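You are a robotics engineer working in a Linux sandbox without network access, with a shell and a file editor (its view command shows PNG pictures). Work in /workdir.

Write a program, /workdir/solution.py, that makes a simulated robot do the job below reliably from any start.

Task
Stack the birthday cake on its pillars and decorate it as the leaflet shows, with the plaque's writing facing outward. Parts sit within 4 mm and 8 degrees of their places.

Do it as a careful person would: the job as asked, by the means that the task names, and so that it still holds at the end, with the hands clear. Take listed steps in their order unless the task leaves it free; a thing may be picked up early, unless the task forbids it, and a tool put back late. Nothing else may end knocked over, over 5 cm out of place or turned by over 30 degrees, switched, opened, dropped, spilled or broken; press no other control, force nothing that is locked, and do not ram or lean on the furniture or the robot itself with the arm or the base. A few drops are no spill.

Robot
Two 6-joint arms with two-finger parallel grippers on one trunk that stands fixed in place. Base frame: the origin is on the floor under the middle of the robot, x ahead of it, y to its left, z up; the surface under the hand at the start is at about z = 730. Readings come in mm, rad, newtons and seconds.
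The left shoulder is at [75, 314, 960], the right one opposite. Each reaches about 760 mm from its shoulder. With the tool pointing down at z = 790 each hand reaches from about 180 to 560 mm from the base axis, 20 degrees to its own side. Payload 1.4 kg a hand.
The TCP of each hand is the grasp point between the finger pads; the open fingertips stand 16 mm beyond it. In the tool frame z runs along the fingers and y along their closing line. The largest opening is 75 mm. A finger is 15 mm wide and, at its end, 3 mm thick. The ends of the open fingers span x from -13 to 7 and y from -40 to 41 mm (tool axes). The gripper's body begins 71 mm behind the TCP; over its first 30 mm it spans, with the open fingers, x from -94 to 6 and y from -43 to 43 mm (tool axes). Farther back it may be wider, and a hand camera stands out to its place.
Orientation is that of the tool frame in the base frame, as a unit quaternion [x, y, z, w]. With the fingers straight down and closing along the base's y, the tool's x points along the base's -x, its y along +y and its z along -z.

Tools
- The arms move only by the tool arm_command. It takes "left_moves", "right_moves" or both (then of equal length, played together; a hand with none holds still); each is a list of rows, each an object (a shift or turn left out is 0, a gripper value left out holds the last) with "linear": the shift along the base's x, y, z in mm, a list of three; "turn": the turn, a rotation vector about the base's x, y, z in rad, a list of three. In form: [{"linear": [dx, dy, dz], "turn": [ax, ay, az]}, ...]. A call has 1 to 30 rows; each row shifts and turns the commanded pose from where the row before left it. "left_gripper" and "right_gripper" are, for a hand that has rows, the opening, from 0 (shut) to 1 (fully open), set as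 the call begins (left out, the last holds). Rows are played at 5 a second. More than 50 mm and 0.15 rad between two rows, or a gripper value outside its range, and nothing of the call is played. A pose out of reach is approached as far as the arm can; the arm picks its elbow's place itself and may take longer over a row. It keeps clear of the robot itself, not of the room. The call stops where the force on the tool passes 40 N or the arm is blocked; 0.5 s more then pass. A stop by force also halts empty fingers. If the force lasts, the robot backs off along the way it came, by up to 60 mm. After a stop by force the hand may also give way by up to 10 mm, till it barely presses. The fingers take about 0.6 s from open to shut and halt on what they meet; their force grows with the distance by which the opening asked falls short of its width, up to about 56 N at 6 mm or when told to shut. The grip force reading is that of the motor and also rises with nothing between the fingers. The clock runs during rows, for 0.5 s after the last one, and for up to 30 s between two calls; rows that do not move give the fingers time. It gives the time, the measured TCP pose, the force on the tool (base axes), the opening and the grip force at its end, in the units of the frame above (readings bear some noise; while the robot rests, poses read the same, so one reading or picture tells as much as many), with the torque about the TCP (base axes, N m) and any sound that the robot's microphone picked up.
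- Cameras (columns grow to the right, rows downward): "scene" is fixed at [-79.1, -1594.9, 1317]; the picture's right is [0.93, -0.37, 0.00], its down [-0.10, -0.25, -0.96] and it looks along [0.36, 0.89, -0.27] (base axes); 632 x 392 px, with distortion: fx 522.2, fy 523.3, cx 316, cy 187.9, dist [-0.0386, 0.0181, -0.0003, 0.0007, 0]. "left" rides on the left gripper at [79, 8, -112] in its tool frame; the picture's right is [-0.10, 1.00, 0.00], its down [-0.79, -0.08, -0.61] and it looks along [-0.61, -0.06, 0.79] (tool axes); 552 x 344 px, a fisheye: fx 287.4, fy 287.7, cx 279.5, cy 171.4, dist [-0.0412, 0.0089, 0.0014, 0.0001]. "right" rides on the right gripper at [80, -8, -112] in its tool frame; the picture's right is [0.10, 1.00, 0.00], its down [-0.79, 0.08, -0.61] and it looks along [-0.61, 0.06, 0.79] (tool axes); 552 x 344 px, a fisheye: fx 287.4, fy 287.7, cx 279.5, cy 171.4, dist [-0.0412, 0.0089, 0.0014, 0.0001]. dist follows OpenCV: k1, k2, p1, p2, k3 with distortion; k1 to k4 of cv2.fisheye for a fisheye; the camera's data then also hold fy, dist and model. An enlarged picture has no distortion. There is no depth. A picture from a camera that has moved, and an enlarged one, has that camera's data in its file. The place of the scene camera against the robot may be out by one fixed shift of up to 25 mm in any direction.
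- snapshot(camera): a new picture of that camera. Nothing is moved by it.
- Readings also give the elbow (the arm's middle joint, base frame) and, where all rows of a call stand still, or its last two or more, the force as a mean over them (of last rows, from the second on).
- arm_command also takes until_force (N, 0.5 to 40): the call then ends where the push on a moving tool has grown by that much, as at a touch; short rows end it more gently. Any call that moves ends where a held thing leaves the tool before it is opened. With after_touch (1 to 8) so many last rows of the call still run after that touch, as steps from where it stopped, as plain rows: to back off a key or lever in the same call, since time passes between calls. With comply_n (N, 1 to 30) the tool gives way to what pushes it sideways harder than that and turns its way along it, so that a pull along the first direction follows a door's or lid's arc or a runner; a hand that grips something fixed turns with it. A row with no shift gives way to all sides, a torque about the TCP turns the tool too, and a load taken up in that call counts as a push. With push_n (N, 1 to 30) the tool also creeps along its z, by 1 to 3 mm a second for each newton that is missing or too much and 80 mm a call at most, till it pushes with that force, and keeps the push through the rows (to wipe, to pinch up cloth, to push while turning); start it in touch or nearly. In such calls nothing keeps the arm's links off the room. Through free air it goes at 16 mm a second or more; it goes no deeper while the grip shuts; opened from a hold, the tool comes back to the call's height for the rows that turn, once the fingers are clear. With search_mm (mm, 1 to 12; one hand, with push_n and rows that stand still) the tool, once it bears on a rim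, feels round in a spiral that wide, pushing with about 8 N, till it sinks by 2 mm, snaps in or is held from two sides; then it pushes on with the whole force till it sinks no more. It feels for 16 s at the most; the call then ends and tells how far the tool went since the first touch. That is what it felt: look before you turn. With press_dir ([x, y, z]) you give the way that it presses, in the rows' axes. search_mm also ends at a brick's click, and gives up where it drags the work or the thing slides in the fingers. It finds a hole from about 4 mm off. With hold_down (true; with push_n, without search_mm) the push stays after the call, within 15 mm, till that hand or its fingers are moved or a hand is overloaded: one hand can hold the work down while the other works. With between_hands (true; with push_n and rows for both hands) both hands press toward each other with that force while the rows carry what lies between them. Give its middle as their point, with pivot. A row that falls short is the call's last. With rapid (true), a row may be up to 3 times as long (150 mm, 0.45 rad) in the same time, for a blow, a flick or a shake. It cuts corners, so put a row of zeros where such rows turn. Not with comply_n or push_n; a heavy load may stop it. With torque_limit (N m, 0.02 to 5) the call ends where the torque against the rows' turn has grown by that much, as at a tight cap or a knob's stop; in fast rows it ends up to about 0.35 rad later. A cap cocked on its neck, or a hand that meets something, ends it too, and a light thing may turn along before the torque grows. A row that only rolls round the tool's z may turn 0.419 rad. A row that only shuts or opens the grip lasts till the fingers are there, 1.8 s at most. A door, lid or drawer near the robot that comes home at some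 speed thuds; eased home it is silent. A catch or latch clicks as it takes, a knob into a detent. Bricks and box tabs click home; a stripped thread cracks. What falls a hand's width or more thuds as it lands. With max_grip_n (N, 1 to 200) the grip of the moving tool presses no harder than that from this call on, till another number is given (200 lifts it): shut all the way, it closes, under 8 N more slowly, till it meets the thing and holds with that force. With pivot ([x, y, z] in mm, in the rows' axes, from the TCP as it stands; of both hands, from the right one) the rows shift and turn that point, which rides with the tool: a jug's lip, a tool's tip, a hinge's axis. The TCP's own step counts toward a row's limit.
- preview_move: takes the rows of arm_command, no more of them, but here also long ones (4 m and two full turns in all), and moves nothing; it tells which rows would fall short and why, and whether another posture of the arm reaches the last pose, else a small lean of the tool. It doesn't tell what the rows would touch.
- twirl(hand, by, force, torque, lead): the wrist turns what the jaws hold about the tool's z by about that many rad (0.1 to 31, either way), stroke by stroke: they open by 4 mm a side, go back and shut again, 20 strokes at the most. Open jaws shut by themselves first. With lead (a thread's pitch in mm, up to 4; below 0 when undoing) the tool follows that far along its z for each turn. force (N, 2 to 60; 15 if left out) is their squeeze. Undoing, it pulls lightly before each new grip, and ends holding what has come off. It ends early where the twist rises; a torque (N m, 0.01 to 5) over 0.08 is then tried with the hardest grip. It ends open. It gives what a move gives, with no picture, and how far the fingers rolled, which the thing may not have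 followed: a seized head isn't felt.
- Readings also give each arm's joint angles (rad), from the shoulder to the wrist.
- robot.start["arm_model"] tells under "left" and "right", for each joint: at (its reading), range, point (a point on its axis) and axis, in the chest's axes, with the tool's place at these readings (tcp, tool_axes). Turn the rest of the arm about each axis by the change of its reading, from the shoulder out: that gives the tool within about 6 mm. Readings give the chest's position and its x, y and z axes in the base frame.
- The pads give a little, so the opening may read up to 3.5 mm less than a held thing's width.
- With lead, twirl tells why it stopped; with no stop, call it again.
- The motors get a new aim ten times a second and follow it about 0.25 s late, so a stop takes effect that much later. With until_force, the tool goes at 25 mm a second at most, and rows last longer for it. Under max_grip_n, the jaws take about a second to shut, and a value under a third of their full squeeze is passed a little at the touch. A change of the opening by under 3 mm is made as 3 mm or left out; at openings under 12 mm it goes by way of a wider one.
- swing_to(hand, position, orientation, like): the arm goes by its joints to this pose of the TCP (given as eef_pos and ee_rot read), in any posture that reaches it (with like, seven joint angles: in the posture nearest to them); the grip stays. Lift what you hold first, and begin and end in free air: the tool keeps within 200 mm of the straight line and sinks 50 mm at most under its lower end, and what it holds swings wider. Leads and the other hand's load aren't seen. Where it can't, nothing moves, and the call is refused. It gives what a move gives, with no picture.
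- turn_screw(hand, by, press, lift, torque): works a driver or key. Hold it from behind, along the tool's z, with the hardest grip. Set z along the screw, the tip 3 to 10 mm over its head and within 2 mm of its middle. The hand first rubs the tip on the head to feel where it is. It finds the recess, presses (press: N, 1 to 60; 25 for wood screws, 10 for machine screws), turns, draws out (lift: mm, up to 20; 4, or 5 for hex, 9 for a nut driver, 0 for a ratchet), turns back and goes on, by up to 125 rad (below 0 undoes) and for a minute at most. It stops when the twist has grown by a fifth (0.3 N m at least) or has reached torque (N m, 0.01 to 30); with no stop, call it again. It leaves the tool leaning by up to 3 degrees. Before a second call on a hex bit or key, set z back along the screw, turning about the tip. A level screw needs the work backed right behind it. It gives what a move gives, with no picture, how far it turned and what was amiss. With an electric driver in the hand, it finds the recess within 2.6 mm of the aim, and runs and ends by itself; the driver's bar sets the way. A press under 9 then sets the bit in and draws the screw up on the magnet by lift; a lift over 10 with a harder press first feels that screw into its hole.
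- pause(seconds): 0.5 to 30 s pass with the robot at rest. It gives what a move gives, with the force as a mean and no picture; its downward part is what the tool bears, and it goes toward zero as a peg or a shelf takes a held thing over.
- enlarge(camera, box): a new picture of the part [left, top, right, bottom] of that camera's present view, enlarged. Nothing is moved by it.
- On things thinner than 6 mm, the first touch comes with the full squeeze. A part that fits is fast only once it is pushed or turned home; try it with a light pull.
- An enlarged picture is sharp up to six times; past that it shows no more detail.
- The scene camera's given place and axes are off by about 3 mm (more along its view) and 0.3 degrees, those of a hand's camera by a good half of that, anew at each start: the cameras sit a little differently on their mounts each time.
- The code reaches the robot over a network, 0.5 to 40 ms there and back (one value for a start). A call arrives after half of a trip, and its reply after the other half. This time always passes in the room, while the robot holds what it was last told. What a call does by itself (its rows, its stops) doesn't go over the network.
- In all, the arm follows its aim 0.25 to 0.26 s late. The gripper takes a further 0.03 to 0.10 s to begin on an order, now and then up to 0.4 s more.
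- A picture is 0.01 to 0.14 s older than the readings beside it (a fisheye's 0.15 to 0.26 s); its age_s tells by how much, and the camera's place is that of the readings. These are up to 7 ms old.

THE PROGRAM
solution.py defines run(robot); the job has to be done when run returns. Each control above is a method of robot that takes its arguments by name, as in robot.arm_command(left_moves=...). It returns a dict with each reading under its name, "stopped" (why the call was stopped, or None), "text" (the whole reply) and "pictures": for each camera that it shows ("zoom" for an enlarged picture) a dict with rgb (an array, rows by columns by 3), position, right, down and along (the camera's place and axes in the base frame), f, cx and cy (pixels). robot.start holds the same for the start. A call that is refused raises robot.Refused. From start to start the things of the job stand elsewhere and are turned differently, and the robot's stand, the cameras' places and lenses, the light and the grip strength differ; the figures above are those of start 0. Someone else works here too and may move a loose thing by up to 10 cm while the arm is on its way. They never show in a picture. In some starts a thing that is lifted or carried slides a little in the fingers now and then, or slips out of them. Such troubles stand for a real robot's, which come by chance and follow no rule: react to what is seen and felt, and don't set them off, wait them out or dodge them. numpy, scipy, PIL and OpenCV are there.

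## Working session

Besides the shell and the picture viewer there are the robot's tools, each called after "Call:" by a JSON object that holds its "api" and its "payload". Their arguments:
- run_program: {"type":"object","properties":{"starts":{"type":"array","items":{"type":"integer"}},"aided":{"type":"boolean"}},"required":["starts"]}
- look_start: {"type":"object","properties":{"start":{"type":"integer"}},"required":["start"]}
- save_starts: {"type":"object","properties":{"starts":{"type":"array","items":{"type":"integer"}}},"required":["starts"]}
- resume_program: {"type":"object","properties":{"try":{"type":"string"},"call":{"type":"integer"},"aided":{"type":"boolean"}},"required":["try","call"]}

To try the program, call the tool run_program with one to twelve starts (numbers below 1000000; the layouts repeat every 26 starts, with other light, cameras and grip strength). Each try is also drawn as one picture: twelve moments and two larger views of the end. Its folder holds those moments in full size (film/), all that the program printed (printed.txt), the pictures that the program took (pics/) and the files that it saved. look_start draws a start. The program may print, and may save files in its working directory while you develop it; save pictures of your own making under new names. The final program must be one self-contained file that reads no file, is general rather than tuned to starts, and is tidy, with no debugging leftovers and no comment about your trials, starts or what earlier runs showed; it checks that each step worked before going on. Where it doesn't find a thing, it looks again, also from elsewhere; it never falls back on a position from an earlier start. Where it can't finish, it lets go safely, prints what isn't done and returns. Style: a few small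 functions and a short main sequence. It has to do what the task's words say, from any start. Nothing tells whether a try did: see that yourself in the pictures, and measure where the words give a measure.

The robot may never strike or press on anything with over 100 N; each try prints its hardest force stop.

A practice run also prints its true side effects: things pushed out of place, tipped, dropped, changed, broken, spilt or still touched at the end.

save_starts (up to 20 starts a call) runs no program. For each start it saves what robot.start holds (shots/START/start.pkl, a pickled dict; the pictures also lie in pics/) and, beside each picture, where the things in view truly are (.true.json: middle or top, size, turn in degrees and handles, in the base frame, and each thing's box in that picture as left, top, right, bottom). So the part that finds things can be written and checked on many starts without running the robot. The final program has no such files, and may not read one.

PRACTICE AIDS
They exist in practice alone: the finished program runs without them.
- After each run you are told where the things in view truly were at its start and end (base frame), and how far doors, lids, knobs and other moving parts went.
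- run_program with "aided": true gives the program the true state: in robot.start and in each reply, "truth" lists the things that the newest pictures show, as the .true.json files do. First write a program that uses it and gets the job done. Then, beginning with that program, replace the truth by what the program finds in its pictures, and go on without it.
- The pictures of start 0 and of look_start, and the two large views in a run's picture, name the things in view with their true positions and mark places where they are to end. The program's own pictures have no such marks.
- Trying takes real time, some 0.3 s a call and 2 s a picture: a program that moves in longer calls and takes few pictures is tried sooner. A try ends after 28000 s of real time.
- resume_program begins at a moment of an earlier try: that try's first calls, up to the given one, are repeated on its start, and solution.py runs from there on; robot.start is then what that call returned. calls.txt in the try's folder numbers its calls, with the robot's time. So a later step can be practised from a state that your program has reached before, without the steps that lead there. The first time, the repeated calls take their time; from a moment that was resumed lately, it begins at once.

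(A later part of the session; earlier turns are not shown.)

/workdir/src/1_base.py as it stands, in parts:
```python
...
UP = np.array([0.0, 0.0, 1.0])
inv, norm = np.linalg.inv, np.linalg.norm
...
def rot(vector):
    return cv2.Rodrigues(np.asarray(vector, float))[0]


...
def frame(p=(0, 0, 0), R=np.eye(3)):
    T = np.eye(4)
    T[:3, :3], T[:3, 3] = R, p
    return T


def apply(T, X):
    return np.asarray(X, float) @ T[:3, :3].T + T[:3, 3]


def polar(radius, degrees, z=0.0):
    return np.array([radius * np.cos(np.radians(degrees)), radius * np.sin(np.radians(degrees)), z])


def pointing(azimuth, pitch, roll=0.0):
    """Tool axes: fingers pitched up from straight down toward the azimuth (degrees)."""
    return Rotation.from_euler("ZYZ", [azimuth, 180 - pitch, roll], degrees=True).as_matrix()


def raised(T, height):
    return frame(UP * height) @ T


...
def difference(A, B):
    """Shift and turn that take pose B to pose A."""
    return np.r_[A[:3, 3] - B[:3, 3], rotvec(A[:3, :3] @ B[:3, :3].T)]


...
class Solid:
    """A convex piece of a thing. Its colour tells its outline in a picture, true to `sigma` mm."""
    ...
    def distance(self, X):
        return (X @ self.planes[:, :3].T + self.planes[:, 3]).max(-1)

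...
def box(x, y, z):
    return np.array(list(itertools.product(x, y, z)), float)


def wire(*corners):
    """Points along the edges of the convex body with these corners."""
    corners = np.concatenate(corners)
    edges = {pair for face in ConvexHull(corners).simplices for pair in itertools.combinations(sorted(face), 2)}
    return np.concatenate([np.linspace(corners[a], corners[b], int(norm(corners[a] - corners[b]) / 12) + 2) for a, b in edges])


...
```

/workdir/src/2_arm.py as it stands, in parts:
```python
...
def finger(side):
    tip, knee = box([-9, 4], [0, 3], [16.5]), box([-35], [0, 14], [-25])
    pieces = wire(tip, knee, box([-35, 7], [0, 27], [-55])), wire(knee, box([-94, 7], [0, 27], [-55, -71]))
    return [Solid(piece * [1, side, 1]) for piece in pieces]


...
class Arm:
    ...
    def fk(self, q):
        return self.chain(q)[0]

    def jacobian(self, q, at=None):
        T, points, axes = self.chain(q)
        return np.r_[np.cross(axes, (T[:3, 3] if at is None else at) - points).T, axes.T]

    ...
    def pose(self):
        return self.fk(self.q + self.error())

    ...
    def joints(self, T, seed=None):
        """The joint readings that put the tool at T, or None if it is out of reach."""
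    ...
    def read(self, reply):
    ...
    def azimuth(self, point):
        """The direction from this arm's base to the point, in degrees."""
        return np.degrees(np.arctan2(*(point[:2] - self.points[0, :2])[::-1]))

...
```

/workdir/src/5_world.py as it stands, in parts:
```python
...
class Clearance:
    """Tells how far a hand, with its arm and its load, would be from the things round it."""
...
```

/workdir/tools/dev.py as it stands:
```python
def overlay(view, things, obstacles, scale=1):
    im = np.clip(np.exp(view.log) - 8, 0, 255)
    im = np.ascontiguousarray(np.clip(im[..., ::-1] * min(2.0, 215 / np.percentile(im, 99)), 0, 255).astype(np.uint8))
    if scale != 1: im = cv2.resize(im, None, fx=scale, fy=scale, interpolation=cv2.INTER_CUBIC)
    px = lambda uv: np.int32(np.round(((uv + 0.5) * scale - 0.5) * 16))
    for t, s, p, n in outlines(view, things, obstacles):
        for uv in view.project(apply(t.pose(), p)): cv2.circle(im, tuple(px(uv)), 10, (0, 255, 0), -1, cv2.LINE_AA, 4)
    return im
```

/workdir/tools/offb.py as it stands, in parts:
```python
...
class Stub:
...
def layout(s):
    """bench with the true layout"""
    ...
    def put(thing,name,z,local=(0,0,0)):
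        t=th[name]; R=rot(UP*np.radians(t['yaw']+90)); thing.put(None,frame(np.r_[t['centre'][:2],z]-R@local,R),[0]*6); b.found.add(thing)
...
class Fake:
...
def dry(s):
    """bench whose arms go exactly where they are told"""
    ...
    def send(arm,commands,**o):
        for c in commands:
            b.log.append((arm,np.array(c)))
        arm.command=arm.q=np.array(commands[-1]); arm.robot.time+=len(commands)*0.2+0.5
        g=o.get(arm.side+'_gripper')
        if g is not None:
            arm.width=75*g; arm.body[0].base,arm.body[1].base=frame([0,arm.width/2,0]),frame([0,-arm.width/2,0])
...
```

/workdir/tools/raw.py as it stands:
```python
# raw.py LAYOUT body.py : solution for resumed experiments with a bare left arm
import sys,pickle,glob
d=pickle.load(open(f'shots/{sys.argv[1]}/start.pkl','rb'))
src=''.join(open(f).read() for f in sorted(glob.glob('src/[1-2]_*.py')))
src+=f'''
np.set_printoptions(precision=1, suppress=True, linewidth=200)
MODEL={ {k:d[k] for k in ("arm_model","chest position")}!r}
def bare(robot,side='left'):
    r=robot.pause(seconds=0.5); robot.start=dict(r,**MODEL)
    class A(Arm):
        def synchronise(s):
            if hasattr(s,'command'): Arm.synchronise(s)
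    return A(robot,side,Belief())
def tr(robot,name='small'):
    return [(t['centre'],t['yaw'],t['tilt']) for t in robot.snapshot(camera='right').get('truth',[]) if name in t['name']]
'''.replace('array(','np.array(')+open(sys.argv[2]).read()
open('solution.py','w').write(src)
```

```bash
cd /workdir; cat > /tmp/e.py <<'EOF'
def run(robot):
    L=bare(robot); L.command=L.q; L.synchronise(); T0=L.pose(); pt=np.array([0,0,86.])
    def go(h,F,n=2,t=True):
        q=L.joints(raised(T0,h)); J=L.jacobian(q,apply(raised(T0,h),pt))[:3]
        goal=q+J.T@(UP*F)/L.STIFFNESS; lag=difference(L.fk(goal),L.pose()); ok=True
        try: L.send(list(np.linspace(L.command,goal,n+1)[1:]))
        except Trouble as e: print('BLOCK',norm(lag[:3]),norm(lag[3:])); ok=False
        d=difference(L.pose(),T0); lag=difference(L.fk(L.command),L.pose()); print(h,F,d[:3],np.degrees(d[3:]),L.force,'lag %.0f %.3f'%(norm(lag[:3]),norm(lag[3:])),(L.command-L.q)*1000,tr(robot) if t else '')
        return ok
    go(3,2,4,0); go(3,3,3,0)
    for k,F in enumerate(np.arange(3.4,9,0.4)):
        if not go(3,round(F,1),2,k%3==2): break
EOF
python3 tools/raw.py 12 /tmp/e.py
```

```text
(no output)
```

Call:
{"api": "resume_program", "payload": {"try": "021_start38", "call": 39, "aided": true}}

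```text
start 38: the program ran to its end; ended at 76 s after 10 calls; force stops 0; side effects: cake high broken; cake high is still touched; picture: runs/024_start38/film.png
truly, at the start (base frame, mm): large cake tier middle [630.0, -40.0, 775.0], turned -94.0 degrees; small cake tier middle [558.0, -297.0, 807.0], turned -93.0 degrees; pink sugar rose middle [507.0, 382.0, 760.0], turned -101.0 degrees; yellow sugar rose middle [497.0, 331.0, 760.0], turned -101.0 degrees; pink sugar rose middle [487.0, 280.0, 760.0], turned -101.0 degrees; yellow sugar rose middle [477.0, 229.0, 760.0], turned -101.0 degrees; yellow sugar rose middle [468.0, 178.0, 760.0], turned -101.0 degrees; pink sugar rose middle [557.0, 372.0, 760.0], turned -101.0 degrees; yellow sugar rose middle [547.0, 321.0, 760.0], turned -101.0 degrees; pink sugar rose middle [537.0, 270.0, 760.0], turned -101.0 degrees; gold crown middle [527.0, 219.0, 765.0], turned -101.0 degrees; blue candle middle [518.0, 168.0, 782.0], turned -101.0 degrees; blue candle middle [607.0, 363.0, 782.0], turned -101.0 degrees; blue candle middle [597.0, 311.0, 782.0], turned -101.0 degrees; blue candle middle [587.0, 260.0, 782.0], turned -101.0 degrees; blue candle middle [577.0, 209.0, 782.0], turned -101.0 degrees
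truly, at the end (base frame, mm): large cake tier middle [630.0, -40.0, 775.0], turned -94.0 degrees; small cake tier middle [557.0, -296.0, 806.0], turned -93.0 degrees; pink sugar rose middle [507.0, 382.0, 760.0], turned -101.0 degrees; yellow sugar rose middle [497.0, 331.0, 760.0], turned -101.0 degrees; pink sugar rose middle [487.0, 280.0, 760.0], turned -101.0 degrees; yellow sugar rose middle [477.0, 229.0, 760.0], turned -101.0 degrees; yellow sugar rose middle [468.0, 178.0, 760.0], turned -101.0 degrees; pink sugar rose middle [557.0, 372.0, 760.0], turned -101.0 degrees; yellow sugar rose middle [547.0, 321.0, 760.0], turned -101.0 degrees; pink sugar rose middle [537.0, 270.0, 760.0], turned -101.0 degrees; gold crown middle [527.0, 219.0, 765.0], turned -101.0 degrees; blue candle middle [518.0, 168.0, 782.0], turned -101.0 degrees; blue candle middle [607.0, 363.0, 782.0], turned -101.0 degrees; blue candle middle [597.0, 311.0, 782.0], turned -101.0 degrees; blue candle middle [587.0, 260.0, 782.0], turned -101.0 degrees; blue candle middle [577.0, 209.0, 782.0], turned -101.0 degrees
3 2 [0.6 0.1 2.1] [-0.2 -0.2  0.1] [ 0.6 -1.2 -3.6] lag 35 0.095 [  0.4 -27.8  -2.7 -59.9  -1.6   9.7] 
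3 3 [0.7 0.  3.3] [-0.4 -0.3  0.1] [ 0.2 -1.2 -2.9] lag 51 0.141 [  0.2 -36.1  -9.5 -90.   -2.2  13.6] 
3 3.4 [1.1 0.3 3.8] [-0.5 -0.4  0.2] [ 0.8 -2.  -3.9] lag 58 0.159 [   0.9  -39.6  -11.8 -101.6   -2.1   15.1] 
3 3.8 [1.5 0.6 4.2] [-0.6 -0.4  0.2] [-0.2 -0.7 -4.3] lag 64 0.177 [   1.9  -43.4  -14.3 -112.7   -1.5   16.9] 
3 4.2 [1.8 0.8 4.8] [-0.6 -0.5  0.2] [ 1.1 -1.6 -4.7] lag 70 0.196 [   2.3  -47.1  -16.7 -123.8   -1.6   19.3] [([558.0, -297.0, 807.0], -93.0, 1)]
BLOCK 76.95284170173937 0.2155732736183064
3 4.6 [1.2 0.8 0.5] [ 0.  -0.1  0.1] [ 1.4 -1.5 -1.9] lag 1 0.005 [ 0.2 -0.3 -0.  -4.  -0.2  0.8]
```

```bash
cd /workdir
cat > /tmp/t.py <<'EOF'
exec(open('tools/offb.py').read())
def vpose(C,bearing,pitch,side=0):
    """pitch>0: finger backs face the tier; pitch<0: camera side faces the tier"""
    if pitch>0: R=pointing(bearing+180,pitch); c=np.array([-16,0,5.])
    else: R=pointing(bearing,pitch); c=np.array([5,0,4.])
    R=rot(polar(np.radians(side),bearing))@R
    return frame(C+polar(75.2,bearing)-R@c,R)
def ik(arm,T):
    for seed in ([0.8,1.3,0.5,1.57,0],[1.2,1.2,-0.6,1.57,0],[0.8,1.3,1.0,1.57,1.2],[0.8,1.3,1.0,1.57,-1.2]):
        q=arm.joints(T,np.r_[np.radians(arm.azimuth(T[:3,3])),seed])
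        if q is not None: return q
if __name__=='__main__':
  for s in (0,1,10,16,18,21,25):
    b=layout(s); C=b.tier.pose()[:3,3]-UP*59; print(s,C)
    for lean in (-10,-20,-30,35):
        out=f'  R {lean:4d}'
        for beta in range(-130,-30,10):
            qs=[ik(b.right,vpose(C,beta,lean,side)) for side in (0,-10,10)]
            out+=f' {beta}:'+''.join('.' if q is None or q[2]<0.55 else str(min(9,int(q[2]*5))) for q in qs)
        print(out)
    for p in (45,55,65,75):
        out=f'  L {p:4d}'
        for beta in range(80,180,10):
            qs=[ik(b.left,vpose(C,beta,p,side)) for side in (0,-10,10)]
            out+=f' {beta:4d}:'+''.join('.' if q is None or q[2]<0.55 else str(min(9,int(q[2]*5))) for q in qs)
        print(out)
EOF
python3 /tmp/t.py
```

```text
0 [ 558. -297.  785.]
  R  -10 -130:87. -120:758 -110:647 -100:4.6 -90:3.5 -80:..3 -70:... -60:... -50:... -40:...
  R  -20 -130:879 -120:768 -110:647 -100:4.6 -90:..4 -80:... -70:... -60:... -50:... -40:...
  R  -30 -130:989 -120:768 -110:647 -100:4.5 -90:..3 -80:... -70:... -60:... -50:... -40:...
  R   35 -130:879 -120:768 -110:647 -100:4.6 -90:..4 -80:... -70:... -60:... -50:... -40:...
  L   45   80:...   90:...  100:...  110:...  120:...  130:...  140:...  150:...  160:...  170:...
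  L   55   80:...   90:...  100:...  110:.3.  120:332  130:333  140:323  150:..3  160:...  170:...
  L   65   80:...   90:...  100:.3.  110:443  120:554  130:555  140:545  150:434  160:..3  170:...
  L   75   80:...   90:...  100:34.  110:454  120:555  130:555  140:555  150:445  160:3.4  170:...
1 [ 442. -281.  785.]
  R  -10 -130:999 -120:999 -110:989 -100:979 -90:879 -80:768 -70:657 -60:546 -50:4.5 -40:3.4
  R  -20 -130:999 -120:999 -110:989 -100:879 -90:768 -80:657 -70:546 -60:4.5 -50:..4 -40:...
  R  -30 -130:999 -120:999 -110:989 -100:879 -90:768 -80:647 -70:4.5 -60:..3 -50:... -40:...
  R   35 -130:999 -120:999 -110:989 -100:879 -90:76. -80:... -70:... -60:... -50:... -40:...
  L   45   80:.3.   90:45.  100:564  110:665  120:666  130:666  140:556  150:545  160:3.5  170:..3
  L   55   80:35.   90:564  100:676  110:776  120:777  130:777  140:767  150:656  160:536  170:..4
  L   65   80:453   90:665  100:777  110:887  120:888  130:888  140:778  150:767  160:656  170:3.5
  L   75   80:564   90:676  100:787  110:888  120:888  130:888  140:888  150:777  160:666  170:445
10 [ 597. -290.  785.]
  R  -10 -130:... -120:647 -110:4.6 -100:..5 -90:..3 -80:... -70:... -60:... -50:... -40:...
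  R  -20 -130:76. -120:647 -110:4.6 -100:..4 -90:... -80:... -70:... -60:... -50:... -40:...
  R  -30 -130:879 -120:657 -110:4.6 -100:..4 -90:... -80:... -70:... -60:... -50:... -40:...
  R   35 -130:768 -120:647 -110:4.6 -100:..5 -90:... -80:... -70:... -60:... -50:... -40:...
  L   45   80:...   90:...  100:...  110:...  120:...  130:...  140:...  150:...  160:...  170:...
  L   55   80:...   90:...  100:...  110:...  120:...  130:...  140:...  150:...  160:...  170:...
  L   65   80:...   90:...  100:...  110:.2.  120:333  130:444  140:334  150:2.3  160:...  170:...
  L   75   80:...   90:...  100:...  110:33.  120:444  130:444  140:444  150:434  160:..2  170:...
16 [ 580. -296.  785.]
  R  -10 -130:.6. -120:647 -110:5.7 -100:3.5 -90:..4 -80:... -70:... -60:... -50:... -40:...
  R  -20 -130:869 -120:658 -110:537 -100:3.5 -90:..3 -80:... -70:... -60:... -50:... -40:...
  R  -30 -130:879 -120:758 -110:536 -100:..5 -90:... -80:... -70:... -60:... -50:... -40:...
  R   35 -130:869 -120:658 -110:537 -100:3.5 -90:..3 -80:... -70:... -60:... -50:... -40:...
  L   45   80:...   90:...  100:...  110:...  120:...  130:...  140:...  150:...  160:...  170:...
  L   55   80:...   90:...  100:...  110:...  120:...  130:...  140:..2  150:...  160:...  170:...
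  L   65   80:...   90:...  100:...  110:23.  120:443  130:444  140:444  150:3.3  160:...  170:...
  L   75   80:...   90:...  100:...  110:443  120:454  130:555  140:545  150:434  160:..3  170:...
18 [ 416. -292.  785.]
  R  -10 -130:999 -120:999 -110:999 -100:989 -90:879 -80:869 -70:768 -60:657 -50:546 -40:535
  R  -20 -130:999 -120:999 -110:999 -100:989 -90:879 -80:768 -70:657 -60:546 -50:4.5 -40:..4
  R  -30 -130:999 -120:999 -110:999 -100:889 -90:768 -80:657 -70:5.6 -60:..5 -50:... -40:...
  R   35 -130:999 -120:999 -110:999 -100:989 -90:.7. -80:... -70:... -60:... -50:... -40:...
  L   45   80:.4.   90:453  100:565  110:666  120:666  130:666  140:656  150:535  160:3.4  170:..2
  L   55   80:45.   90:665  100:676  110:777  120:777  130:777  140:767  150:656  160:435  170:..4
  L   65   80:564   90:676  100:787  110:888  120:888  130:888  140:778  150:767  160:556  170:3.4
  L   75   80:665   90:776  100:887  110:888  120:888  130:888  140:888  150:777  160:656  170:435
21 [ 561. -234.  785.]
  R  -10 -130:... -120:768 -110:658 -100:537 -90:4.6 -80:..4 -70:... -60:... -50:... -40:...
  R  -20 -130:... -120:879 -110:758 -100:537 -90:3.5 -80:..3 -70:... -60:... -50:... -40:...
  R  -30 -130:... -120:879 -110:758 -100:536 -90:..5 -80:... -70:... -60:... -50:... -40:...
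  R   35 -130:989 -120:869 -110:758 -100:537 -90:3.5 -80:..3 -70:... -60:... -50:... -40:...
  L   45   80:...   90:...  100:.3.  110:34.  120:443  130:444  140:444  150:434  160:..4  170:...
  L   55   80:...   90:...  100:34.  110:554  120:565  130:666  140:656  150:556  160:435  170:..4
  L   65   80:...   90:.3.  100:454  110:665  120:666  130:777  140:767  150:666  160:556  170:425
  L   75   80:...   90:34.  100:555  110:666  120:777  130:777  140:777  150:767  160:656  170:445
25 [ 603. -249.  785.]
  R  -10 -130:... -120:647 -110:4.6 -100:2.5 -90:..3 -80:... -70:... -60:... -50:... -40:...
  R  -20 -130:... -120:657 -110:5.6 -100:..5 -90:..2 -80:... -70:... -60:... -50:... -40:...
  R  -30 -130:... -120:758 -110:536 -100:..4 -90:... -80:... -70:... -60:... -50:... -40:...
  R   35 -130:768 -120:657 -110:5.6 -100:2.5 -90:..3 -80:... -70:... -60:... -50:... -40:...
  L   45   80:...   90:...  100:...  110:...  120:...  130:...  140:...  150:...  160:...  170:...
  L   55   80:...   90:...  100:...  110:.3.  120:34.  130:444  140:434  150:3.4  160:..3  170:...
  L   65   80:...   90:...  100:...  110:342  120:554  130:555  140:555  150:445  160:324  170:...
  L   75   80:...   90:...  100:.3.  110:454  120:555  130:665  140:656  150:555  160:445  170:..3
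```

```bash
cd /workdir; cat > /tmp/e.py <<'EOF'
Z={"linear":[0,0,0]}
def run(robot):
    r=robot.arm_command(left_moves=[Z]*5,left_gripper=7/75)
    r=robot.arm_command(left_moves=[Z]*10,left_gripper=2.6/75)
    for k in range(4):
        r=robot.pause(seconds=1.5); print(r['left_gripper_width'],r['left_finger_force'])
    r=robot.arm_command(left_moves=[Z]*5,left_gripper=20/75)
EOF
cp /tmp/e.py solution.py
```

```text
(no output)
```

Call:
{"api": "resume_program", "payload": {"try": "021_start38", "call": 37}}

```text
start 38: the program ran to its end; ended at 78 s after 7 calls; force stops 0; side effects: cake high broken; picture: runs/025_start38/film.png
truly, at the start (base frame, mm): large cake tier middle [630.0, -40.0, 775.0], turned -94.0 degrees; small cake tier middle [558.0, -297.0, 807.0], turned -93.0 degrees; pink sugar rose middle [507.0, 382.0, 760.0], turned -101.0 degrees; yellow sugar rose middle [497.0, 331.0, 760.0], turned -101.0 degrees; pink sugar rose middle [487.0, 280.0, 760.0], turned -101.0 degrees; yellow sugar rose middle [477.0, 229.0, 760.0], turned -101.0 degrees; yellow sugar rose middle [468.0, 178.0, 760.0], turned -101.0 degrees; pink sugar rose middle [557.0, 372.0, 760.0], turned -101.0 degrees; yellow sugar rose middle [547.0, 321.0, 760.0], turned -101.0 degrees; pink sugar rose middle [537.0, 270.0, 760.0], turned -101.0 degrees; gold crown middle [527.0, 219.0, 765.0], turned -101.0 degrees; blue candle middle [518.0, 168.0, 782.0], turned -101.0 degrees; blue candle middle [607.0, 363.0, 782.0], turned -101.0 degrees; blue candle middle [597.0, 311.0, 782.0], turned -101.0 degrees; blue candle middle [587.0, 260.0, 782.0], turned -101.0 degrees; blue candle middle [577.0, 209.0, 782.0], turned -101.0 degrees
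truly, at the end (base frame, mm): large cake tier middle [630.0, -40.0, 775.0], turned -94.0 degrees; small cake tier middle [557.0, -296.0, 807.0], turned -93.0 degrees; pink sugar rose middle [507.0, 382.0, 760.0], turned -101.0 degrees; yellow sugar rose middle [497.0, 331.0, 760.0], turned -101.0 degrees; pink sugar rose middle [487.0, 280.0, 760.0], turned -101.0 degrees; yellow sugar rose middle [477.0, 229.0, 760.0], turned -101.0 degrees; yellow sugar rose middle [468.0, 178.0, 760.0], turned -101.0 degrees; pink sugar rose middle [557.0, 372.0, 760.0], turned -101.0 degrees; yellow sugar rose middle [547.0, 321.0, 760.0], turned -101.0 degrees; pink sugar rose middle [537.0, 270.0, 760.0], turned -101.0 degrees; gold crown middle [527.0, 219.0, 765.0], turned -101.0 degrees; blue candle middle [518.0, 168.0, 782.0], turned -101.0 degrees; blue candle middle [607.0, 363.0, 782.0], turned -101.0 degrees; blue candle middle [597.0, 311.0, 782.0], turned -101.0 degrees; blue candle middle [587.0, 260.0, 782.0], turned -101.0 degrees; blue candle middle [577.0, 209.0, 782.0], turned -101.0 degrees
3.1 7.2
3.1 7.7
3.1 7.4
3.1 7.5
```

```bash
cd /workdir; cat > /tmp/e.py <<'EOF'
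Z={"linear":[0,0,0]}
def run(robot):
    r=robot.arm_command(left_moves=[Z]*5,left_gripper=7/75)
    r=robot.arm_command(left_moves=[Z]*10,left_gripper=2.95/75)
    for k in range(4):
        r=robot.pause(seconds=1.5); print(r['left_gripper_width'],r['left_finger_force'])
    r=robot.arm_command(left_moves=[Z]*5,left_gripper=20/75)
    L=bare(robot); L.synchronise(); T0=L.pose(); pt=np.array([0,0,8.])
    def go(h,F,n=3,t=True):
        q=L.joints(raised(T0,h)); J=L.jacobian(q,apply(raised(T0,h),pt))[:3]
        goal=q+J.T@(UP*F)/L.STIFFNESS+np.sign(q-L.joints(raised(T0,h-5)))*np.array([0,18,16,15,0,0])/1000*way
        L.send(list(np.linspace(L.command,goal,n+1)[1:]))
        d=difference(L.pose(),T0); print(h,F,d[:3],np.degrees(d[3:]),L.force,(L.command-L.q)*1000,tr(robot) if t else '')
    way=1
    for F in (0.5,1,1.5,2,2.5,3,3.5,4):
        go(16,F,3,F>1.2)
        if difference(L.pose(),T0)[2]>18: break
    way=-1
    for F in (3,2.5,2,1.5,1): go(12,F,3,0)
EOF
python3 tools/raw.py 12 /tmp/e.py
```

```text
(no output)
```

Call:
{"api": "resume_program", "payload": {"try": "021_start38", "call": 37, "aided": true}}

```text
start 38: the program crashed; ended at 80 s after 8 calls; force stops 0; side effects: cake high broken; picture: runs/026_start38/film.png
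truly, at the start (base frame, mm): large cake tier middle [630.0, -40.0, 775.0], turned -94.0 degrees; small cake tier middle [558.0, -297.0, 807.0], turned -93.0 degrees; pink sugar rose middle [507.0, 382.0, 760.0], turned -101.0 degrees; yellow sugar rose middle [497.0, 331.0, 760.0], turned -101.0 degrees; pink sugar rose middle [487.0, 280.0, 760.0], turned -101.0 degrees; yellow sugar rose middle [477.0, 229.0, 760.0], turned -101.0 degrees; yellow sugar rose middle [468.0, 178.0, 760.0], turned -101.0 degrees; pink sugar rose middle [557.0, 372.0, 760.0], turned -101.0 degrees; yellow sugar rose middle [547.0, 321.0, 760.0], turned -101.0 degrees; pink sugar rose middle [537.0, 270.0, 760.0], turned -101.0 degrees; gold crown middle [527.0, 219.0, 765.0], turned -101.0 degrees; blue candle middle [518.0, 168.0, 782.0], turned -101.0 degrees; blue candle middle [607.0, 363.0, 782.0], turned -101.0 degrees; blue candle middle [597.0, 311.0, 782.0], turned -101.0 degrees; blue candle middle [587.0, 260.0, 782.0], turned -101.0 degrees; blue candle middle [577.0, 209.0, 782.0], turned -101.0 degrees
truly, at the end (base frame, mm): large cake tier middle [630.0, -40.0, 775.0], turned -94.0 degrees; small cake tier middle [558.0, -296.0, 807.0], turned -93.0 degrees; pink sugar rose middle [507.0, 382.0, 760.0], turned -101.0 degrees; yellow sugar rose middle [497.0, 331.0, 760.0], turned -101.0 degrees; pink sugar rose middle [487.0, 280.0, 760.0], turned -101.0 degrees; yellow sugar rose middle [477.0, 229.0, 760.0], turned -101.0 degrees; yellow sugar rose middle [468.0, 178.0, 760.0], turned -101.0 degrees; pink sugar rose middle [557.0, 372.0, 760.0], turned -101.0 degrees; yellow sugar rose middle [547.0, 321.0, 760.0], turned -101.0 degrees; pink sugar rose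 middle [537.0, 270.0, 760.0], turned -101.0 degrees; gold crown middle [527.0, 219.0, 765.0], turned -101.0 degrees; blue candle middle [518.0, 168.0, 782.0], turned -101.0 degrees; blue candle middle [607.0, 363.0, 782.0], turned -101.0 degrees; blue candle middle [597.0, 311.0, 782.0], turned -101.0 degrees; blue candle middle [587.0, 260.0, 782.0], turned -101.0 degrees; blue candle middle [577.0, 209.0, 782.0], turned -101.0 degrees
3.4 0.1
3.4 0.6
3.4 0.4
3.4 0.6
Traceback (most recent call last):
  File "solution.py", line 405, in run
    go(16,F,3,F>1.2)
    ~~^^^^^^^^^^^^^^
  File "solution.py", line 401, in go
    L.send(list(np.linspace(L.command,goal,n+1)[1:]))
                            ^^^^^^^^^
AttributeError: 'A' object has no attribute 'command'
```

```bash
cd /workdir; python3 - <<'EOF'
s=open('/tmp/e.py').read()
a=s.index('    r=robot.arm_command(left_moves=[Z]*5,left_gripper=7/75)'); b=s.index('    r=robot.arm_command(left_moves=[Z]*5,left_gripper=20/75)')
s=s[:a]+s[b:]
s=s.replace('L=bare(robot); L.sync','L=bare(robot); L.command=L.q; L.sync')
open('/tmp/e.py','w').write(s)
EOF
python3 tools/raw.py 12 /tmp/e.py
```

```text
(no output)
```

Call:
{"api": "resume_program", "payload": {"try": "021_start38", "call": 37, "aided": true}}

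```text
start 38: the program ran to its end; ended at 82 s after 22 calls; force stops 0; side effects: cake high is still touched; picture: runs/027_start38/film.png
truly, at the start (base frame, mm): large cake tier middle [630.0, -40.0, 775.0], turned -94.0 degrees; small cake tier middle [558.0, -297.0, 807.0], turned -93.0 degrees; pink sugar rose middle [507.0, 382.0, 760.0], turned -101.0 degrees; yellow sugar rose middle [497.0, 331.0, 760.0], turned -101.0 degrees; pink sugar rose middle [487.0, 280.0, 760.0], turned -101.0 degrees; yellow sugar rose middle [477.0, 229.0, 760.0], turned -101.0 degrees; yellow sugar rose middle [468.0, 178.0, 760.0], turned -101.0 degrees; pink sugar rose middle [557.0, 372.0, 760.0], turned -101.0 degrees; yellow sugar rose middle [547.0, 321.0, 760.0], turned -101.0 degrees; pink sugar rose middle [537.0, 270.0, 760.0], turned -101.0 degrees; gold crown middle [527.0, 219.0, 765.0], turned -101.0 degrees; blue candle middle [518.0, 168.0, 782.0], turned -101.0 degrees; blue candle middle [607.0, 363.0, 782.0], turned -101.0 degrees; blue candle middle [597.0, 311.0, 782.0], turned -101.0 degrees; blue candle middle [587.0, 260.0, 782.0], turned -101.0 degrees; blue candle middle [577.0, 209.0, 782.0], turned -101.0 degrees
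truly, at the end (base frame, mm): large cake tier middle [630.0, -40.0, 775.0], turned -94.0 degrees; small cake tier middle [559.0, -298.0, 810.0], turned -93.0 degrees; pink sugar rose middle [507.0, 382.0, 760.0], turned -101.0 degrees; yellow sugar rose middle [497.0, 331.0, 760.0], turned -101.0 degrees; pink sugar rose middle [487.0, 280.0, 760.0], turned -101.0 degrees; yellow sugar rose middle [477.0, 229.0, 760.0], turned -101.0 degrees; pink sugar rose middle [557.0, 372.0, 760.0], turned -101.0 degrees; yellow sugar rose middle [547.0, 321.0, 760.0], turned -101.0 degrees; pink sugar rose middle [537.0, 270.0, 760.0], turned -101.0 degrees; gold crown middle [527.0, 219.0, 765.0], turned -101.0 degrees; blue candle middle [518.0, 168.0, 782.0], turned -101.0 degrees; blue candle middle [607.0, 363.0, 782.0], turned -101.0 degrees; blue candle middle [597.0, 311.0, 782.0], turned -101.0 degrees; blue candle middle [587.0, 260.0, 782.0], turned -101.0 degrees; blue candle middle [577.0, 209.0, 782.0], turned -101.0 degrees; chocolate plaque middle [459.0, -448.0, 792.0], turned -117.0 degrees
16 0.5 [-0.9  2.1  7.3] [0.3 0.3 0. ] [ 1.9 -3.1 -3.2] [  0.7 -38.6  14.8   9.    0.    0.7] 
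16 1 [-0.6  2.3  7.2] [0.4 0.3 0.1] [ 1.6 -1.3 -3.1] [  1.1 -42.3  12.   -5.1  -0.3   4.6] 
16 1.5 [-0.6  2.4  7.5] [0.4 0.3 0.1] [ 2.4 -3.3 -3.9] [  1.1 -45.5   8.1 -17.4  -0.3   6.8] [([558.0, -297.0, 807.0], -93.0, 0)]
16 2 [-0.8  2.3  7.9] [0.4 0.3 0.1] [ 2.5 -2.2 -3.8] [  0.9 -49.1   4.8 -28.5  -0.5   9. ] [([558.0, -297.0, 807.0], -93.0, 0)]
16 2.5 [-0.5  2.4  8.2] [0.4 0.2 0.1] [ 1.1 -2.7 -4.3] [  1.4 -53.1   2.4 -41.3  -0.5  11.2] [([558.0, -297.0, 807.0], -93.0, 0)]
16 3 [-0.5  2.3  8.6] [0.3 0.3 0.1] [ 0.6 -2.3 -4.9] [  1.2 -56.9  -0.2 -54.   -0.5  12.1] [([558.0, -297.0, 807.0], -93.0, 0)]
16 3.5 [-0.7  2.3  8.9] [0.2 0.2 0.2] [ 0.5 -1.3 -4.9] [  0.6 -60.8  -3.3 -65.3  -2.2  14.3] [([558.0, -297.0, 807.0], -93.0, 0)]
16 4 [-0.7  1.7 10.8] [0.1 0.1 0.1] [ 1.1 -3.1 -4.9] [  0.1 -62.6  -5.6 -77.8  -2.2  16.4] [([558.0, -297.0, 808.0], -93.0, 1)]
12 3 [-0.   0.9 12.9] [-0.3 -0.1  0.1] [-2.5  3.1 -0.2] [  0.2  -7.1 -35.9 -81.6  -2.2  11.6] 
12 2.5 [ 0.3  0.4 14.8] [-0.6 -0.3  0.1] [-2.5  4.1  0. ] [  0.3  -3.2 -29.5 -67.   -1.8   9.6] 
12 2 [ 0.5  0.1 15. ] [-0.6 -0.4  0.1] [-2.8  3.9  0.5] [  0.3   0.2 -24.5 -55.   -1.8   7.5] 
12 1.5 [ 0.4 -0.2 15. ] [-0.5 -0.4  0. ] [-1.1  1.6 -0.3] [  0.2   4.9 -21.5 -43.8  -0.4   6.6] 
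12 1 [ 0.5  0.1 13.1] [-0.3 -0.2  0.1] [-1.6  1.8 -0.4] [  0.5   7.8 -18.4 -36.   -0.7   4.1]
```

```bash
cd /workdir; cat >> tools/offb.py <<'EOF'

def decorate(b):
    seats=PILLAR_SEATS+[PLAQUE_SEAT]
    for t,s in zip(b.pillars+[b.plaque],seats): t.put(b.cake,frame(s),[0]*6)
    for c in ('pink','yellow'):
        for t,s in zip([t for t in b.things if t.name==c+' rose'],ROSE_SEATS[c]): t.put(b.cake,frame(s),[0]*6)
EOF
cat > /tmp/cr.py <<'EOF'
exec(open('tools/offb.py').read())
RIM=np.array([polar(84,a,z) for a in np.arange(0,360,1.0) for z in (0,3.5)])
def wedge(beta,az,p,roll,m=13):
    R=pointing(az,p,roll); T=frame(polar(84,beta)-R@[-3,0,16.5-m],R)
    F=[Solid(wire(finger(1)[0].points,finger(-1)[0].points))][0] if not hasattr(wedge,'F') else wedge.F; wedge.F=F
    for _ in range(30):
        X=apply(inv(T),RIM); d=F.distance(X); k=d.argmin()
        if d[k]>-0.1: break
        T=frame(polar(-d[k],beta))@T
    c=RIM[k]; b=np.degrees(np.arctan2(c[1],c[0]))
    # slope: how far out must it go if raised by 2 mm
    T2=raised(T,2); out=0
    for _ in range(30):
        d=F.distance(apply(inv(frame(polar(out,b))@T2),RIM)).min()
        if d>-0.1: break
        out-=d
    tip=apply(T,box([-9,4],[-3,3],[16.5]))
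    return T,b,np.degrees(np.arctan2(2,out)),norm(tip[:,:2],axis=1).min(),16.5-X[k][2]
def vee(b1,b2,az,p,m=12):
    A,B=polar(84,b1),polar(84,b2); t=pointing(az,p)[:,2]
    y=(B-A)-t*((B-A)@t); w=norm(y); y/=w; x=np.cross(y,t)
    if x@(A+B)>0: x,y,A,B=-x,-y,B,A
    far=max(A@t,B@t); mid=(A+B)/2
    T=frame(mid-5*x+(far-mid@t+m-16.5)*t,np.array([x,y,t]).T)
    slopes=[np.degrees(np.arctan2(-t[2],-t@P/84)) for P in (A,B)]
    return T,w,slopes,abs((A-B)@t)+m
def ik(arm,T):
    az=np.radians(arm.azimuth(T[:3,3]))
    for seed in ([1.1,1.2,-0.3,1.57,0],[1.1,1.2,-0.3,1.57,1.5],[1.1,1.2,-0.3,1.57,-1.5]):
        q=arm.joints(T,np.r_[az,seed])
        if q is not None: return q
if __name__=='__main__':
    b=layout(10); C=frame(b.tier.pose()[:3,3]-UP*59)
    for beta in (95,110):
      for roll in (0,45,90,112,-60,-90,-112):
        for p in (55,65,75):
            out=f'b{beta} r{roll:4d} p{p}'
            for az in (-55,-40,-25):
                T,bb,sl,rt,dep=wedge(beta,az,p,roll); q=ik(b.left,C@T)
                out+=f' | az{az} b{bb:4.0f} sl{sl:3.0f} tip{rt:3.0f} '+('   --    ' if q is None else f'q3 {q[2]:.1f} {q[5]:4.1f}')
            print(out)
EOF
python3 /tmp/cr.py
```

```text
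b95 r   0 p55 | az-55 b  93 sl 72 tip 83    --     | az-40 b  91 sl 81 tip 83    --     | az-25 b  91 sl 90 tip 84    --    
b95 r   0 p65 | az-55 b  92 sl 90 tip 84 q3 0.7 -0.1 | az-40 b  90 sl 90 tip 84 q3 0.7  0.0 | az-25 b  90 sl 90 tip 84 q3 0.5  0.2
b95 r   0 p75 | az-55 b  92 sl 78 tip 83 q3 0.9 -0.1 | az-40 b  90 sl 86 tip 84 q3 0.9  0.0 | az-25 b  89 sl 90 tip 84 q3 0.8  0.1
b95 r  45 p55 | az-55 b  92 sl 76 tip 83    --     | az-40 b  97 sl 84 tip 84    --     | az-25 b  97 sl 90 tip 86    --    
b95 r  45 p65 | az-55 b  92 sl 80 tip 83 q3 0.8 -0.9 | az-40 b  95 sl 80 tip 83 q3 0.7 -0.7 | az-25 b  97 sl 90 tip 86    --    
b95 r  45 p75 | az-55 b  94 sl 90 tip 83 q3 1.0 -0.8 | az-40 b  93 sl 90 tip 84 q3 0.9 -0.8 | az-25 b  97 sl 90 tip 85 q3 0.7 -0.7
b95 r  90 p55 | az-55 b  98 sl 74 tip 82 q3 0.7 -1.7 | az-40 b  96 sl 90 tip 84 q3 0.6 -1.5 | az-25 b  97 sl 90 tip 86    --    
b95 r  90 p65 | az-55 b  97 sl 58 tip 82 q3 1.0 -1.7 | az-40 b  95 sl 82 tip 83 q3 0.9 -1.5 | az-25 b  96 sl 90 tip 86    --    
b95 r  90 p75 | az-55 b  95 sl 81 tip 83 q3 1.0 -1.6 | az-40 b  92 sl 90 tip 84 q3 0.9 -1.5 | az-25 b  96 sl 90 tip 85 q3 0.6 -1.4
b95 r 112 p55 | az-55 b 100 sl 58 tip 80    --     | az-40 b 101 sl 73 tip 82 q3 0.7 -1.9 | az-25 b 104 sl 90 tip 86    --    
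b95 r 112 p65 | az-55 b  97 sl 50 tip 80    --     | az-40 b 100 sl 62 tip 82 q3 0.9 -1.9 | az-25 b  99 sl 87 tip 86 q3 0.6 -1.7
b95 r 112 p75 | az-55 b  91 sl 41 tip 81    --     | az-40 b  97 sl 53 tip 82 q3 0.9 -1.9 | az-25 b  98 sl 90 tip 85 q3 0.6 -1.8
b95 r -60 p55 | az-55 b  92 sl 61 tip 80    --     | az-40 b  98 sl 66 tip 80    --     | az-25 b  96 sl 78 tip 82    --    
b95 r -60 p65 | az-55 b  89 sl 52 tip 80 q3 0.5  0.9 | az-40 b  97 sl 55 tip 80 q3 0.8  1.1 | az-25 b  96 sl 73 tip 82 q3 0.8  1.2
b95 r -60 p75 | az-55 b  91 sl 51 tip 81 q3 0.8  1.0 | az-40 b  97 sl 46 tip 80 q3 1.0  1.0 | az-25 b  95 sl 64 tip 82 q3 1.0  1.1
b95 r -90 p55 | az-55 b  96 sl 66 tip 81    --     | az-40 b  94 sl 67 tip 81 q3 0.7  1.6 | az-25 b  93 sl 71 tip 82 q3 0.7  1.8
b95 r -90 p65 | az-55 b  96 sl 41 tip 81 q3 0.7  1.4 | az-40 b  94 sl 57 tip 81 q3 0.9  1.6 | az-25 b  92 sl 74 tip 82 q3 0.9  1.7
b95 r -90 p75 | az-55 b  95 sl 87 tip 83 q3 0.8  1.5 | az-40 b  92 sl 73 tip 83 q3 1.0  1.6 | az-25 b  90 sl 90 tip 84 q3 1.0  1.7
b95 r-112 p55 | az-55 b  94 sl 61 tip 82 q3 0.5  1.8 | az-40 b  92 sl 73 tip 82 q3 0.8  2.0 | az-25 b  90 sl 67 tip 82    --    
b95 r-112 p65 | az-55 b  94 sl 65 tip 83 q3 0.8  1.8 | az-40 b  91 sl 70 tip 83 q3 1.0  2.0 | az-25 b  89 sl 80 tip 83    --    
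b95 r-112 p75 | az-55 b  94 sl 90 tip 84 q3 0.8  1.9 | az-40 b  92 sl 74 tip 83 q3 1.0  2.0 | az-25 b  89 sl 70 tip 83    --    
b110 r   0 p55 | az-55 b 110 sl 77 tip 83    --     | az-40 b 108 sl 72 tip 83    --     | az-25 b 106 sl 81 tip 83    --    
b110 r   0 p65 | az-55 b 109 sl 90 tip 84 q3 0.9 -0.1 | az-40 b 107 sl 90 tip 84 q3 0.9  0.0 | az-25 b 105 sl 90 tip 84 q3 0.8  0.2
b110 r   0 p75 | az-55 b 109 sl 79 tip 83 q3 1.1 -0.1 | az-40 b 107 sl 78 tip 83 q3 1.1  0.0 | az-25 b 105 sl 86 tip 84 q3 1.0  0.1
b110 r  45 p55 | az-55 b 110 sl 61 tip 83 q3 0.7 -0.9 | az-40 b 107 sl 76 tip 83 q3 0.5 -0.7 | az-25 b 112 sl 84 tip 84    --    
b110 r  45 p65 | az-55 b 109 sl 90 tip 84 q3 1.0 -0.9 | az-40 b 107 sl 80 tip 83 q3 0.9 -0.7 | az-25 b 110 sl 80 tip 83 q3 0.6 -0.6
b110 r  45 p75 | az-55 b 111 sl 90 tip 84 q3 1.1 -0.8 | az-40 b 109 sl 90 tip 83 q3 1.1 -0.7 | az-25 b 108 sl 90 tip 84 q3 0.8 -0.7
b110 r  90 p55 | az-55 b 114 sl 57 tip 81 q3 0.9 -1.7 | az-40 b 113 sl 74 tip 82 q3 0.8 -1.5 | az-25 b 111 sl 90 tip 84    --    
b110 r  90 p65 | az-55 b 113 sl 48 tip 81 q3 1.1 -1.6 | az-40 b 112 sl 58 tip 82 q3 1.0 -1.5 | az-25 b 110 sl 82 tip 83 q3 0.7 -1.3
b110 r  90 p75 | az-55 b 112 sl 90 tip 83 q3 1.2 -1.6 | az-40 b 110 sl 81 tip 83 q3 1.1 -1.5 | az-25 b 107 sl 90 tip 84 q3 0.8 -1.4
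b110 r 112 p55 | az-55 b 105 sl 57 tip 81    --     | az-40 b 115 sl 58 tip 80 q3 0.8 -1.9 | az-25 b 116 sl 73 tip 82    --    
b110 r 112 p65 | az-55 b 105 sl 56 tip 82    --     | az-40 b 112 sl 50 tip 80 q3 1.0 -1.9 | az-25 b 115 sl 62 tip 82 q3 0.7 -1.7
b110 r 112 p75 | az-55 b 107 sl 71 tip 83 q3 1.2 -2.0 | az-40 b 106 sl 41 tip 81 q3 1.0 -1.9 | az-25 b 112 sl 53 tip 82 q3 0.8 -1.8
b110 r -60 p55 | az-55 b 105 sl 59 tip 82    --     | az-40 b 107 sl 61 tip 80 q3 0.7  1.1 | az-25 b 113 sl 66 tip 80 q3 0.7  1.3
b110 r -60 p65 | az-55 b 105 sl 74 tip 83 q3 0.8  0.9 | az-40 b 104 sl 52 tip 80 q3 1.0  1.1 | az-25 b 112 sl 55 tip 80 q3 1.0  1.2
b110 r -60 p75 | az-55 b 107 sl 71 tip 83 q3 1.0  1.0 | az-40 b 106 sl 51 tip 81 q3 1.1  1.1 | az-25 b 112 sl 46 tip 80 q3 1.1  1.2
b110 r -90 p55 | az-55 b 113 sl 59 tip 80 q3 0.6  1.4 | az-40 b 111 sl 66 tip 81 q3 0.9  1.6 | az-25 b 109 sl 67 tip 81 q3 0.9  1.8
b110 r -90 p65 | az-55 b 112 sl 43 tip 81 q3 0.9  1.4 | az-40 b 111 sl 41 tip 81 q3 1.1  1.6 | az-25 b 109 sl 57 tip 81 q3 1.1  1.7
b110 r -90 p75 | az-55 b 112 sl 77 tip 83 q3 1.0  1.5 | az-40 b 110 sl 87 tip 83 q3 1.1  1.6 | az-25 b 107 sl 73 tip 83 q3 1.2  1.7
b110 r-112 p55 | az-55 b 111 sl 50 tip 81 q3 0.8  1.8 | az-40 b 109 sl 61 tip 82 q3 1.0  2.0 | az-25 b 107 sl 73 tip 82    --    
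b110 r-112 p65 | az-55 b 111 sl 85 tip 83 q3 1.0  1.8 | az-40 b 109 sl 65 tip 83 q3 1.1  2.0 | az-25 b 106 sl 70 tip 83    --    
b110 r-112 p75 | az-55 b 111 sl 78 tip 83 q3 1.0  1.9 | az-40 b 109 sl 90 tip 84 q3 1.1  2.0 | az-25 b 107 sl 74 tip 83    --    
```

```bash
cd /workdir; cat > /tmp/cr.py <<'EOF'
exec(open('tools/offb.py').read())
def fsolid(side,w): return [Solid(s.points+[0,side*w/2,0]) for s in finger(side)]
TIPS=Solid(wire(finger(1)[0].points,finger(-1)[0].points))
G=box(np.arange(-40,40,0.5),np.arange(-40,40,0.5),[0])
def nearest(T,solid,beta,z):
    X=G+polar(92,beta,z); X=X[solid.distance(apply(inv(T),X))<0]
    if not len(X): return None
    return X[norm(X[:,:2],axis=1).argmin()]
def wedge(beta,az,p,roll,drop=11):
    R=pointing(az,p,roll); T=frame(polar(84,beta,-drop)-R@[-3,0,16.5],R)
    for _ in range(3):
        c=nearest(T,TIPS,beta,0); T=frame(polar(84,beta)-c)@T
    c2=nearest(T,TIPS,beta,-6); tip=apply(T,box([-9,4],[-3,3],[16.5]))
    return T,np.degrees(np.arctan2(6,84-norm(c2[:2]))),norm(tip[:,:2],axis=1).min(),16.5-apply(inv(T),polar(84,beta))[2]
def vee(b1,b2,az,p,m=12):
    A,B=polar(84,b1),polar(84,b2); t=pointing(az,p)[:,2]
    y=(B-A)-t*((B-A)@t); w=norm(y); y/=w; x=np.cross(y,t)
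    if x@(A+B)>0: x,y,A,B=-x,-y,B,A
    far=max(A@t,B@t); mid=(A+B)/2
    T=frame(mid-5*x+(far-mid@t+m-16.5)*t,np.array([x,y,t]).T)
    slopes=[np.degrees(np.arctan2(-t[2],-t@P/84)) for P in (A,B)]
    return T,w,slopes,abs((A-B)@t)+m
def ik(arm,T):
    az=np.radians(arm.azimuth(T[:3,3]))
    for seed in ([1.1,1.2,-0.3,1.57,0],[1.1,1.2,-0.3,1.57,1.5],[1.1,1.2,-0.3,1.57,-1.5]):
        q=arm.joints(T,np.r_[az,seed])
        if q is not None: return q
if __name__=='__main__':
    W={}
    for beta in (90,105):
      for roll in (-90,-60,-35,0,112):
        for p in (50,57,65):
            for az in (-55,-42,-30):
                W[beta,az,p,roll]=wedge(beta,az,p,roll)
    res={k:'' for k in W}
    for s,y in ((10,-20),(25,20),(0,-30),(18,-20)):
        b=layout(s); decorate(b); C=frame(b.tier.pose()[:3,3]-UP*59); b.right.q=b.right.q+[1,0,0,0,0,0]
        for k,(T,sl,rt,dep) in W.items():
            q=ik(b.left,C@T); r='   --    '
            if q is not None and q[2]>0.6 and 35<sl<80:
                for x in range(480,660,10):
                    b.cake.put(None,frame([x,y,820]),[0]*6)
                    if Clearance(b,b.left,0,but=[b.tier,b.stand]).at(q)>7: r=f' {x}/{q[2]:.1f} '; break
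                else: r='  coll   '
            res[k]+=r
    for k,v in res.items():
        if v.count('/')>=3: print(k,'slope %.0f tip %.0f dep %.0f'%W[k][1:],v)
EOF
time python3 /tmp/cr.py
```

```text
(105, -42, 50, -35) slope 72 tip 82 dep 5    --     640/0.7  590/0.7  480/1.5 
(105, -30, 50, -35) slope 77 tip 82 dep 6    --     620/0.7  580/0.6  480/1.5 
(105, -42, 57, -35) slope 68 tip 81 dep 5  640/0.6  640/1.0  600/1.0  480/1.7 
(105, -30, 57, -35) slope 71 tip 81 dep 5  620/0.6  630/1.0  580/0.9  480/1.6 
(105, -42, 57, 0) slope 76 tip 82 dep 6    --     640/0.9  600/0.9  480/1.6 
real	0m29.749s
user	0m30.917s
sys	0m0.939s
```

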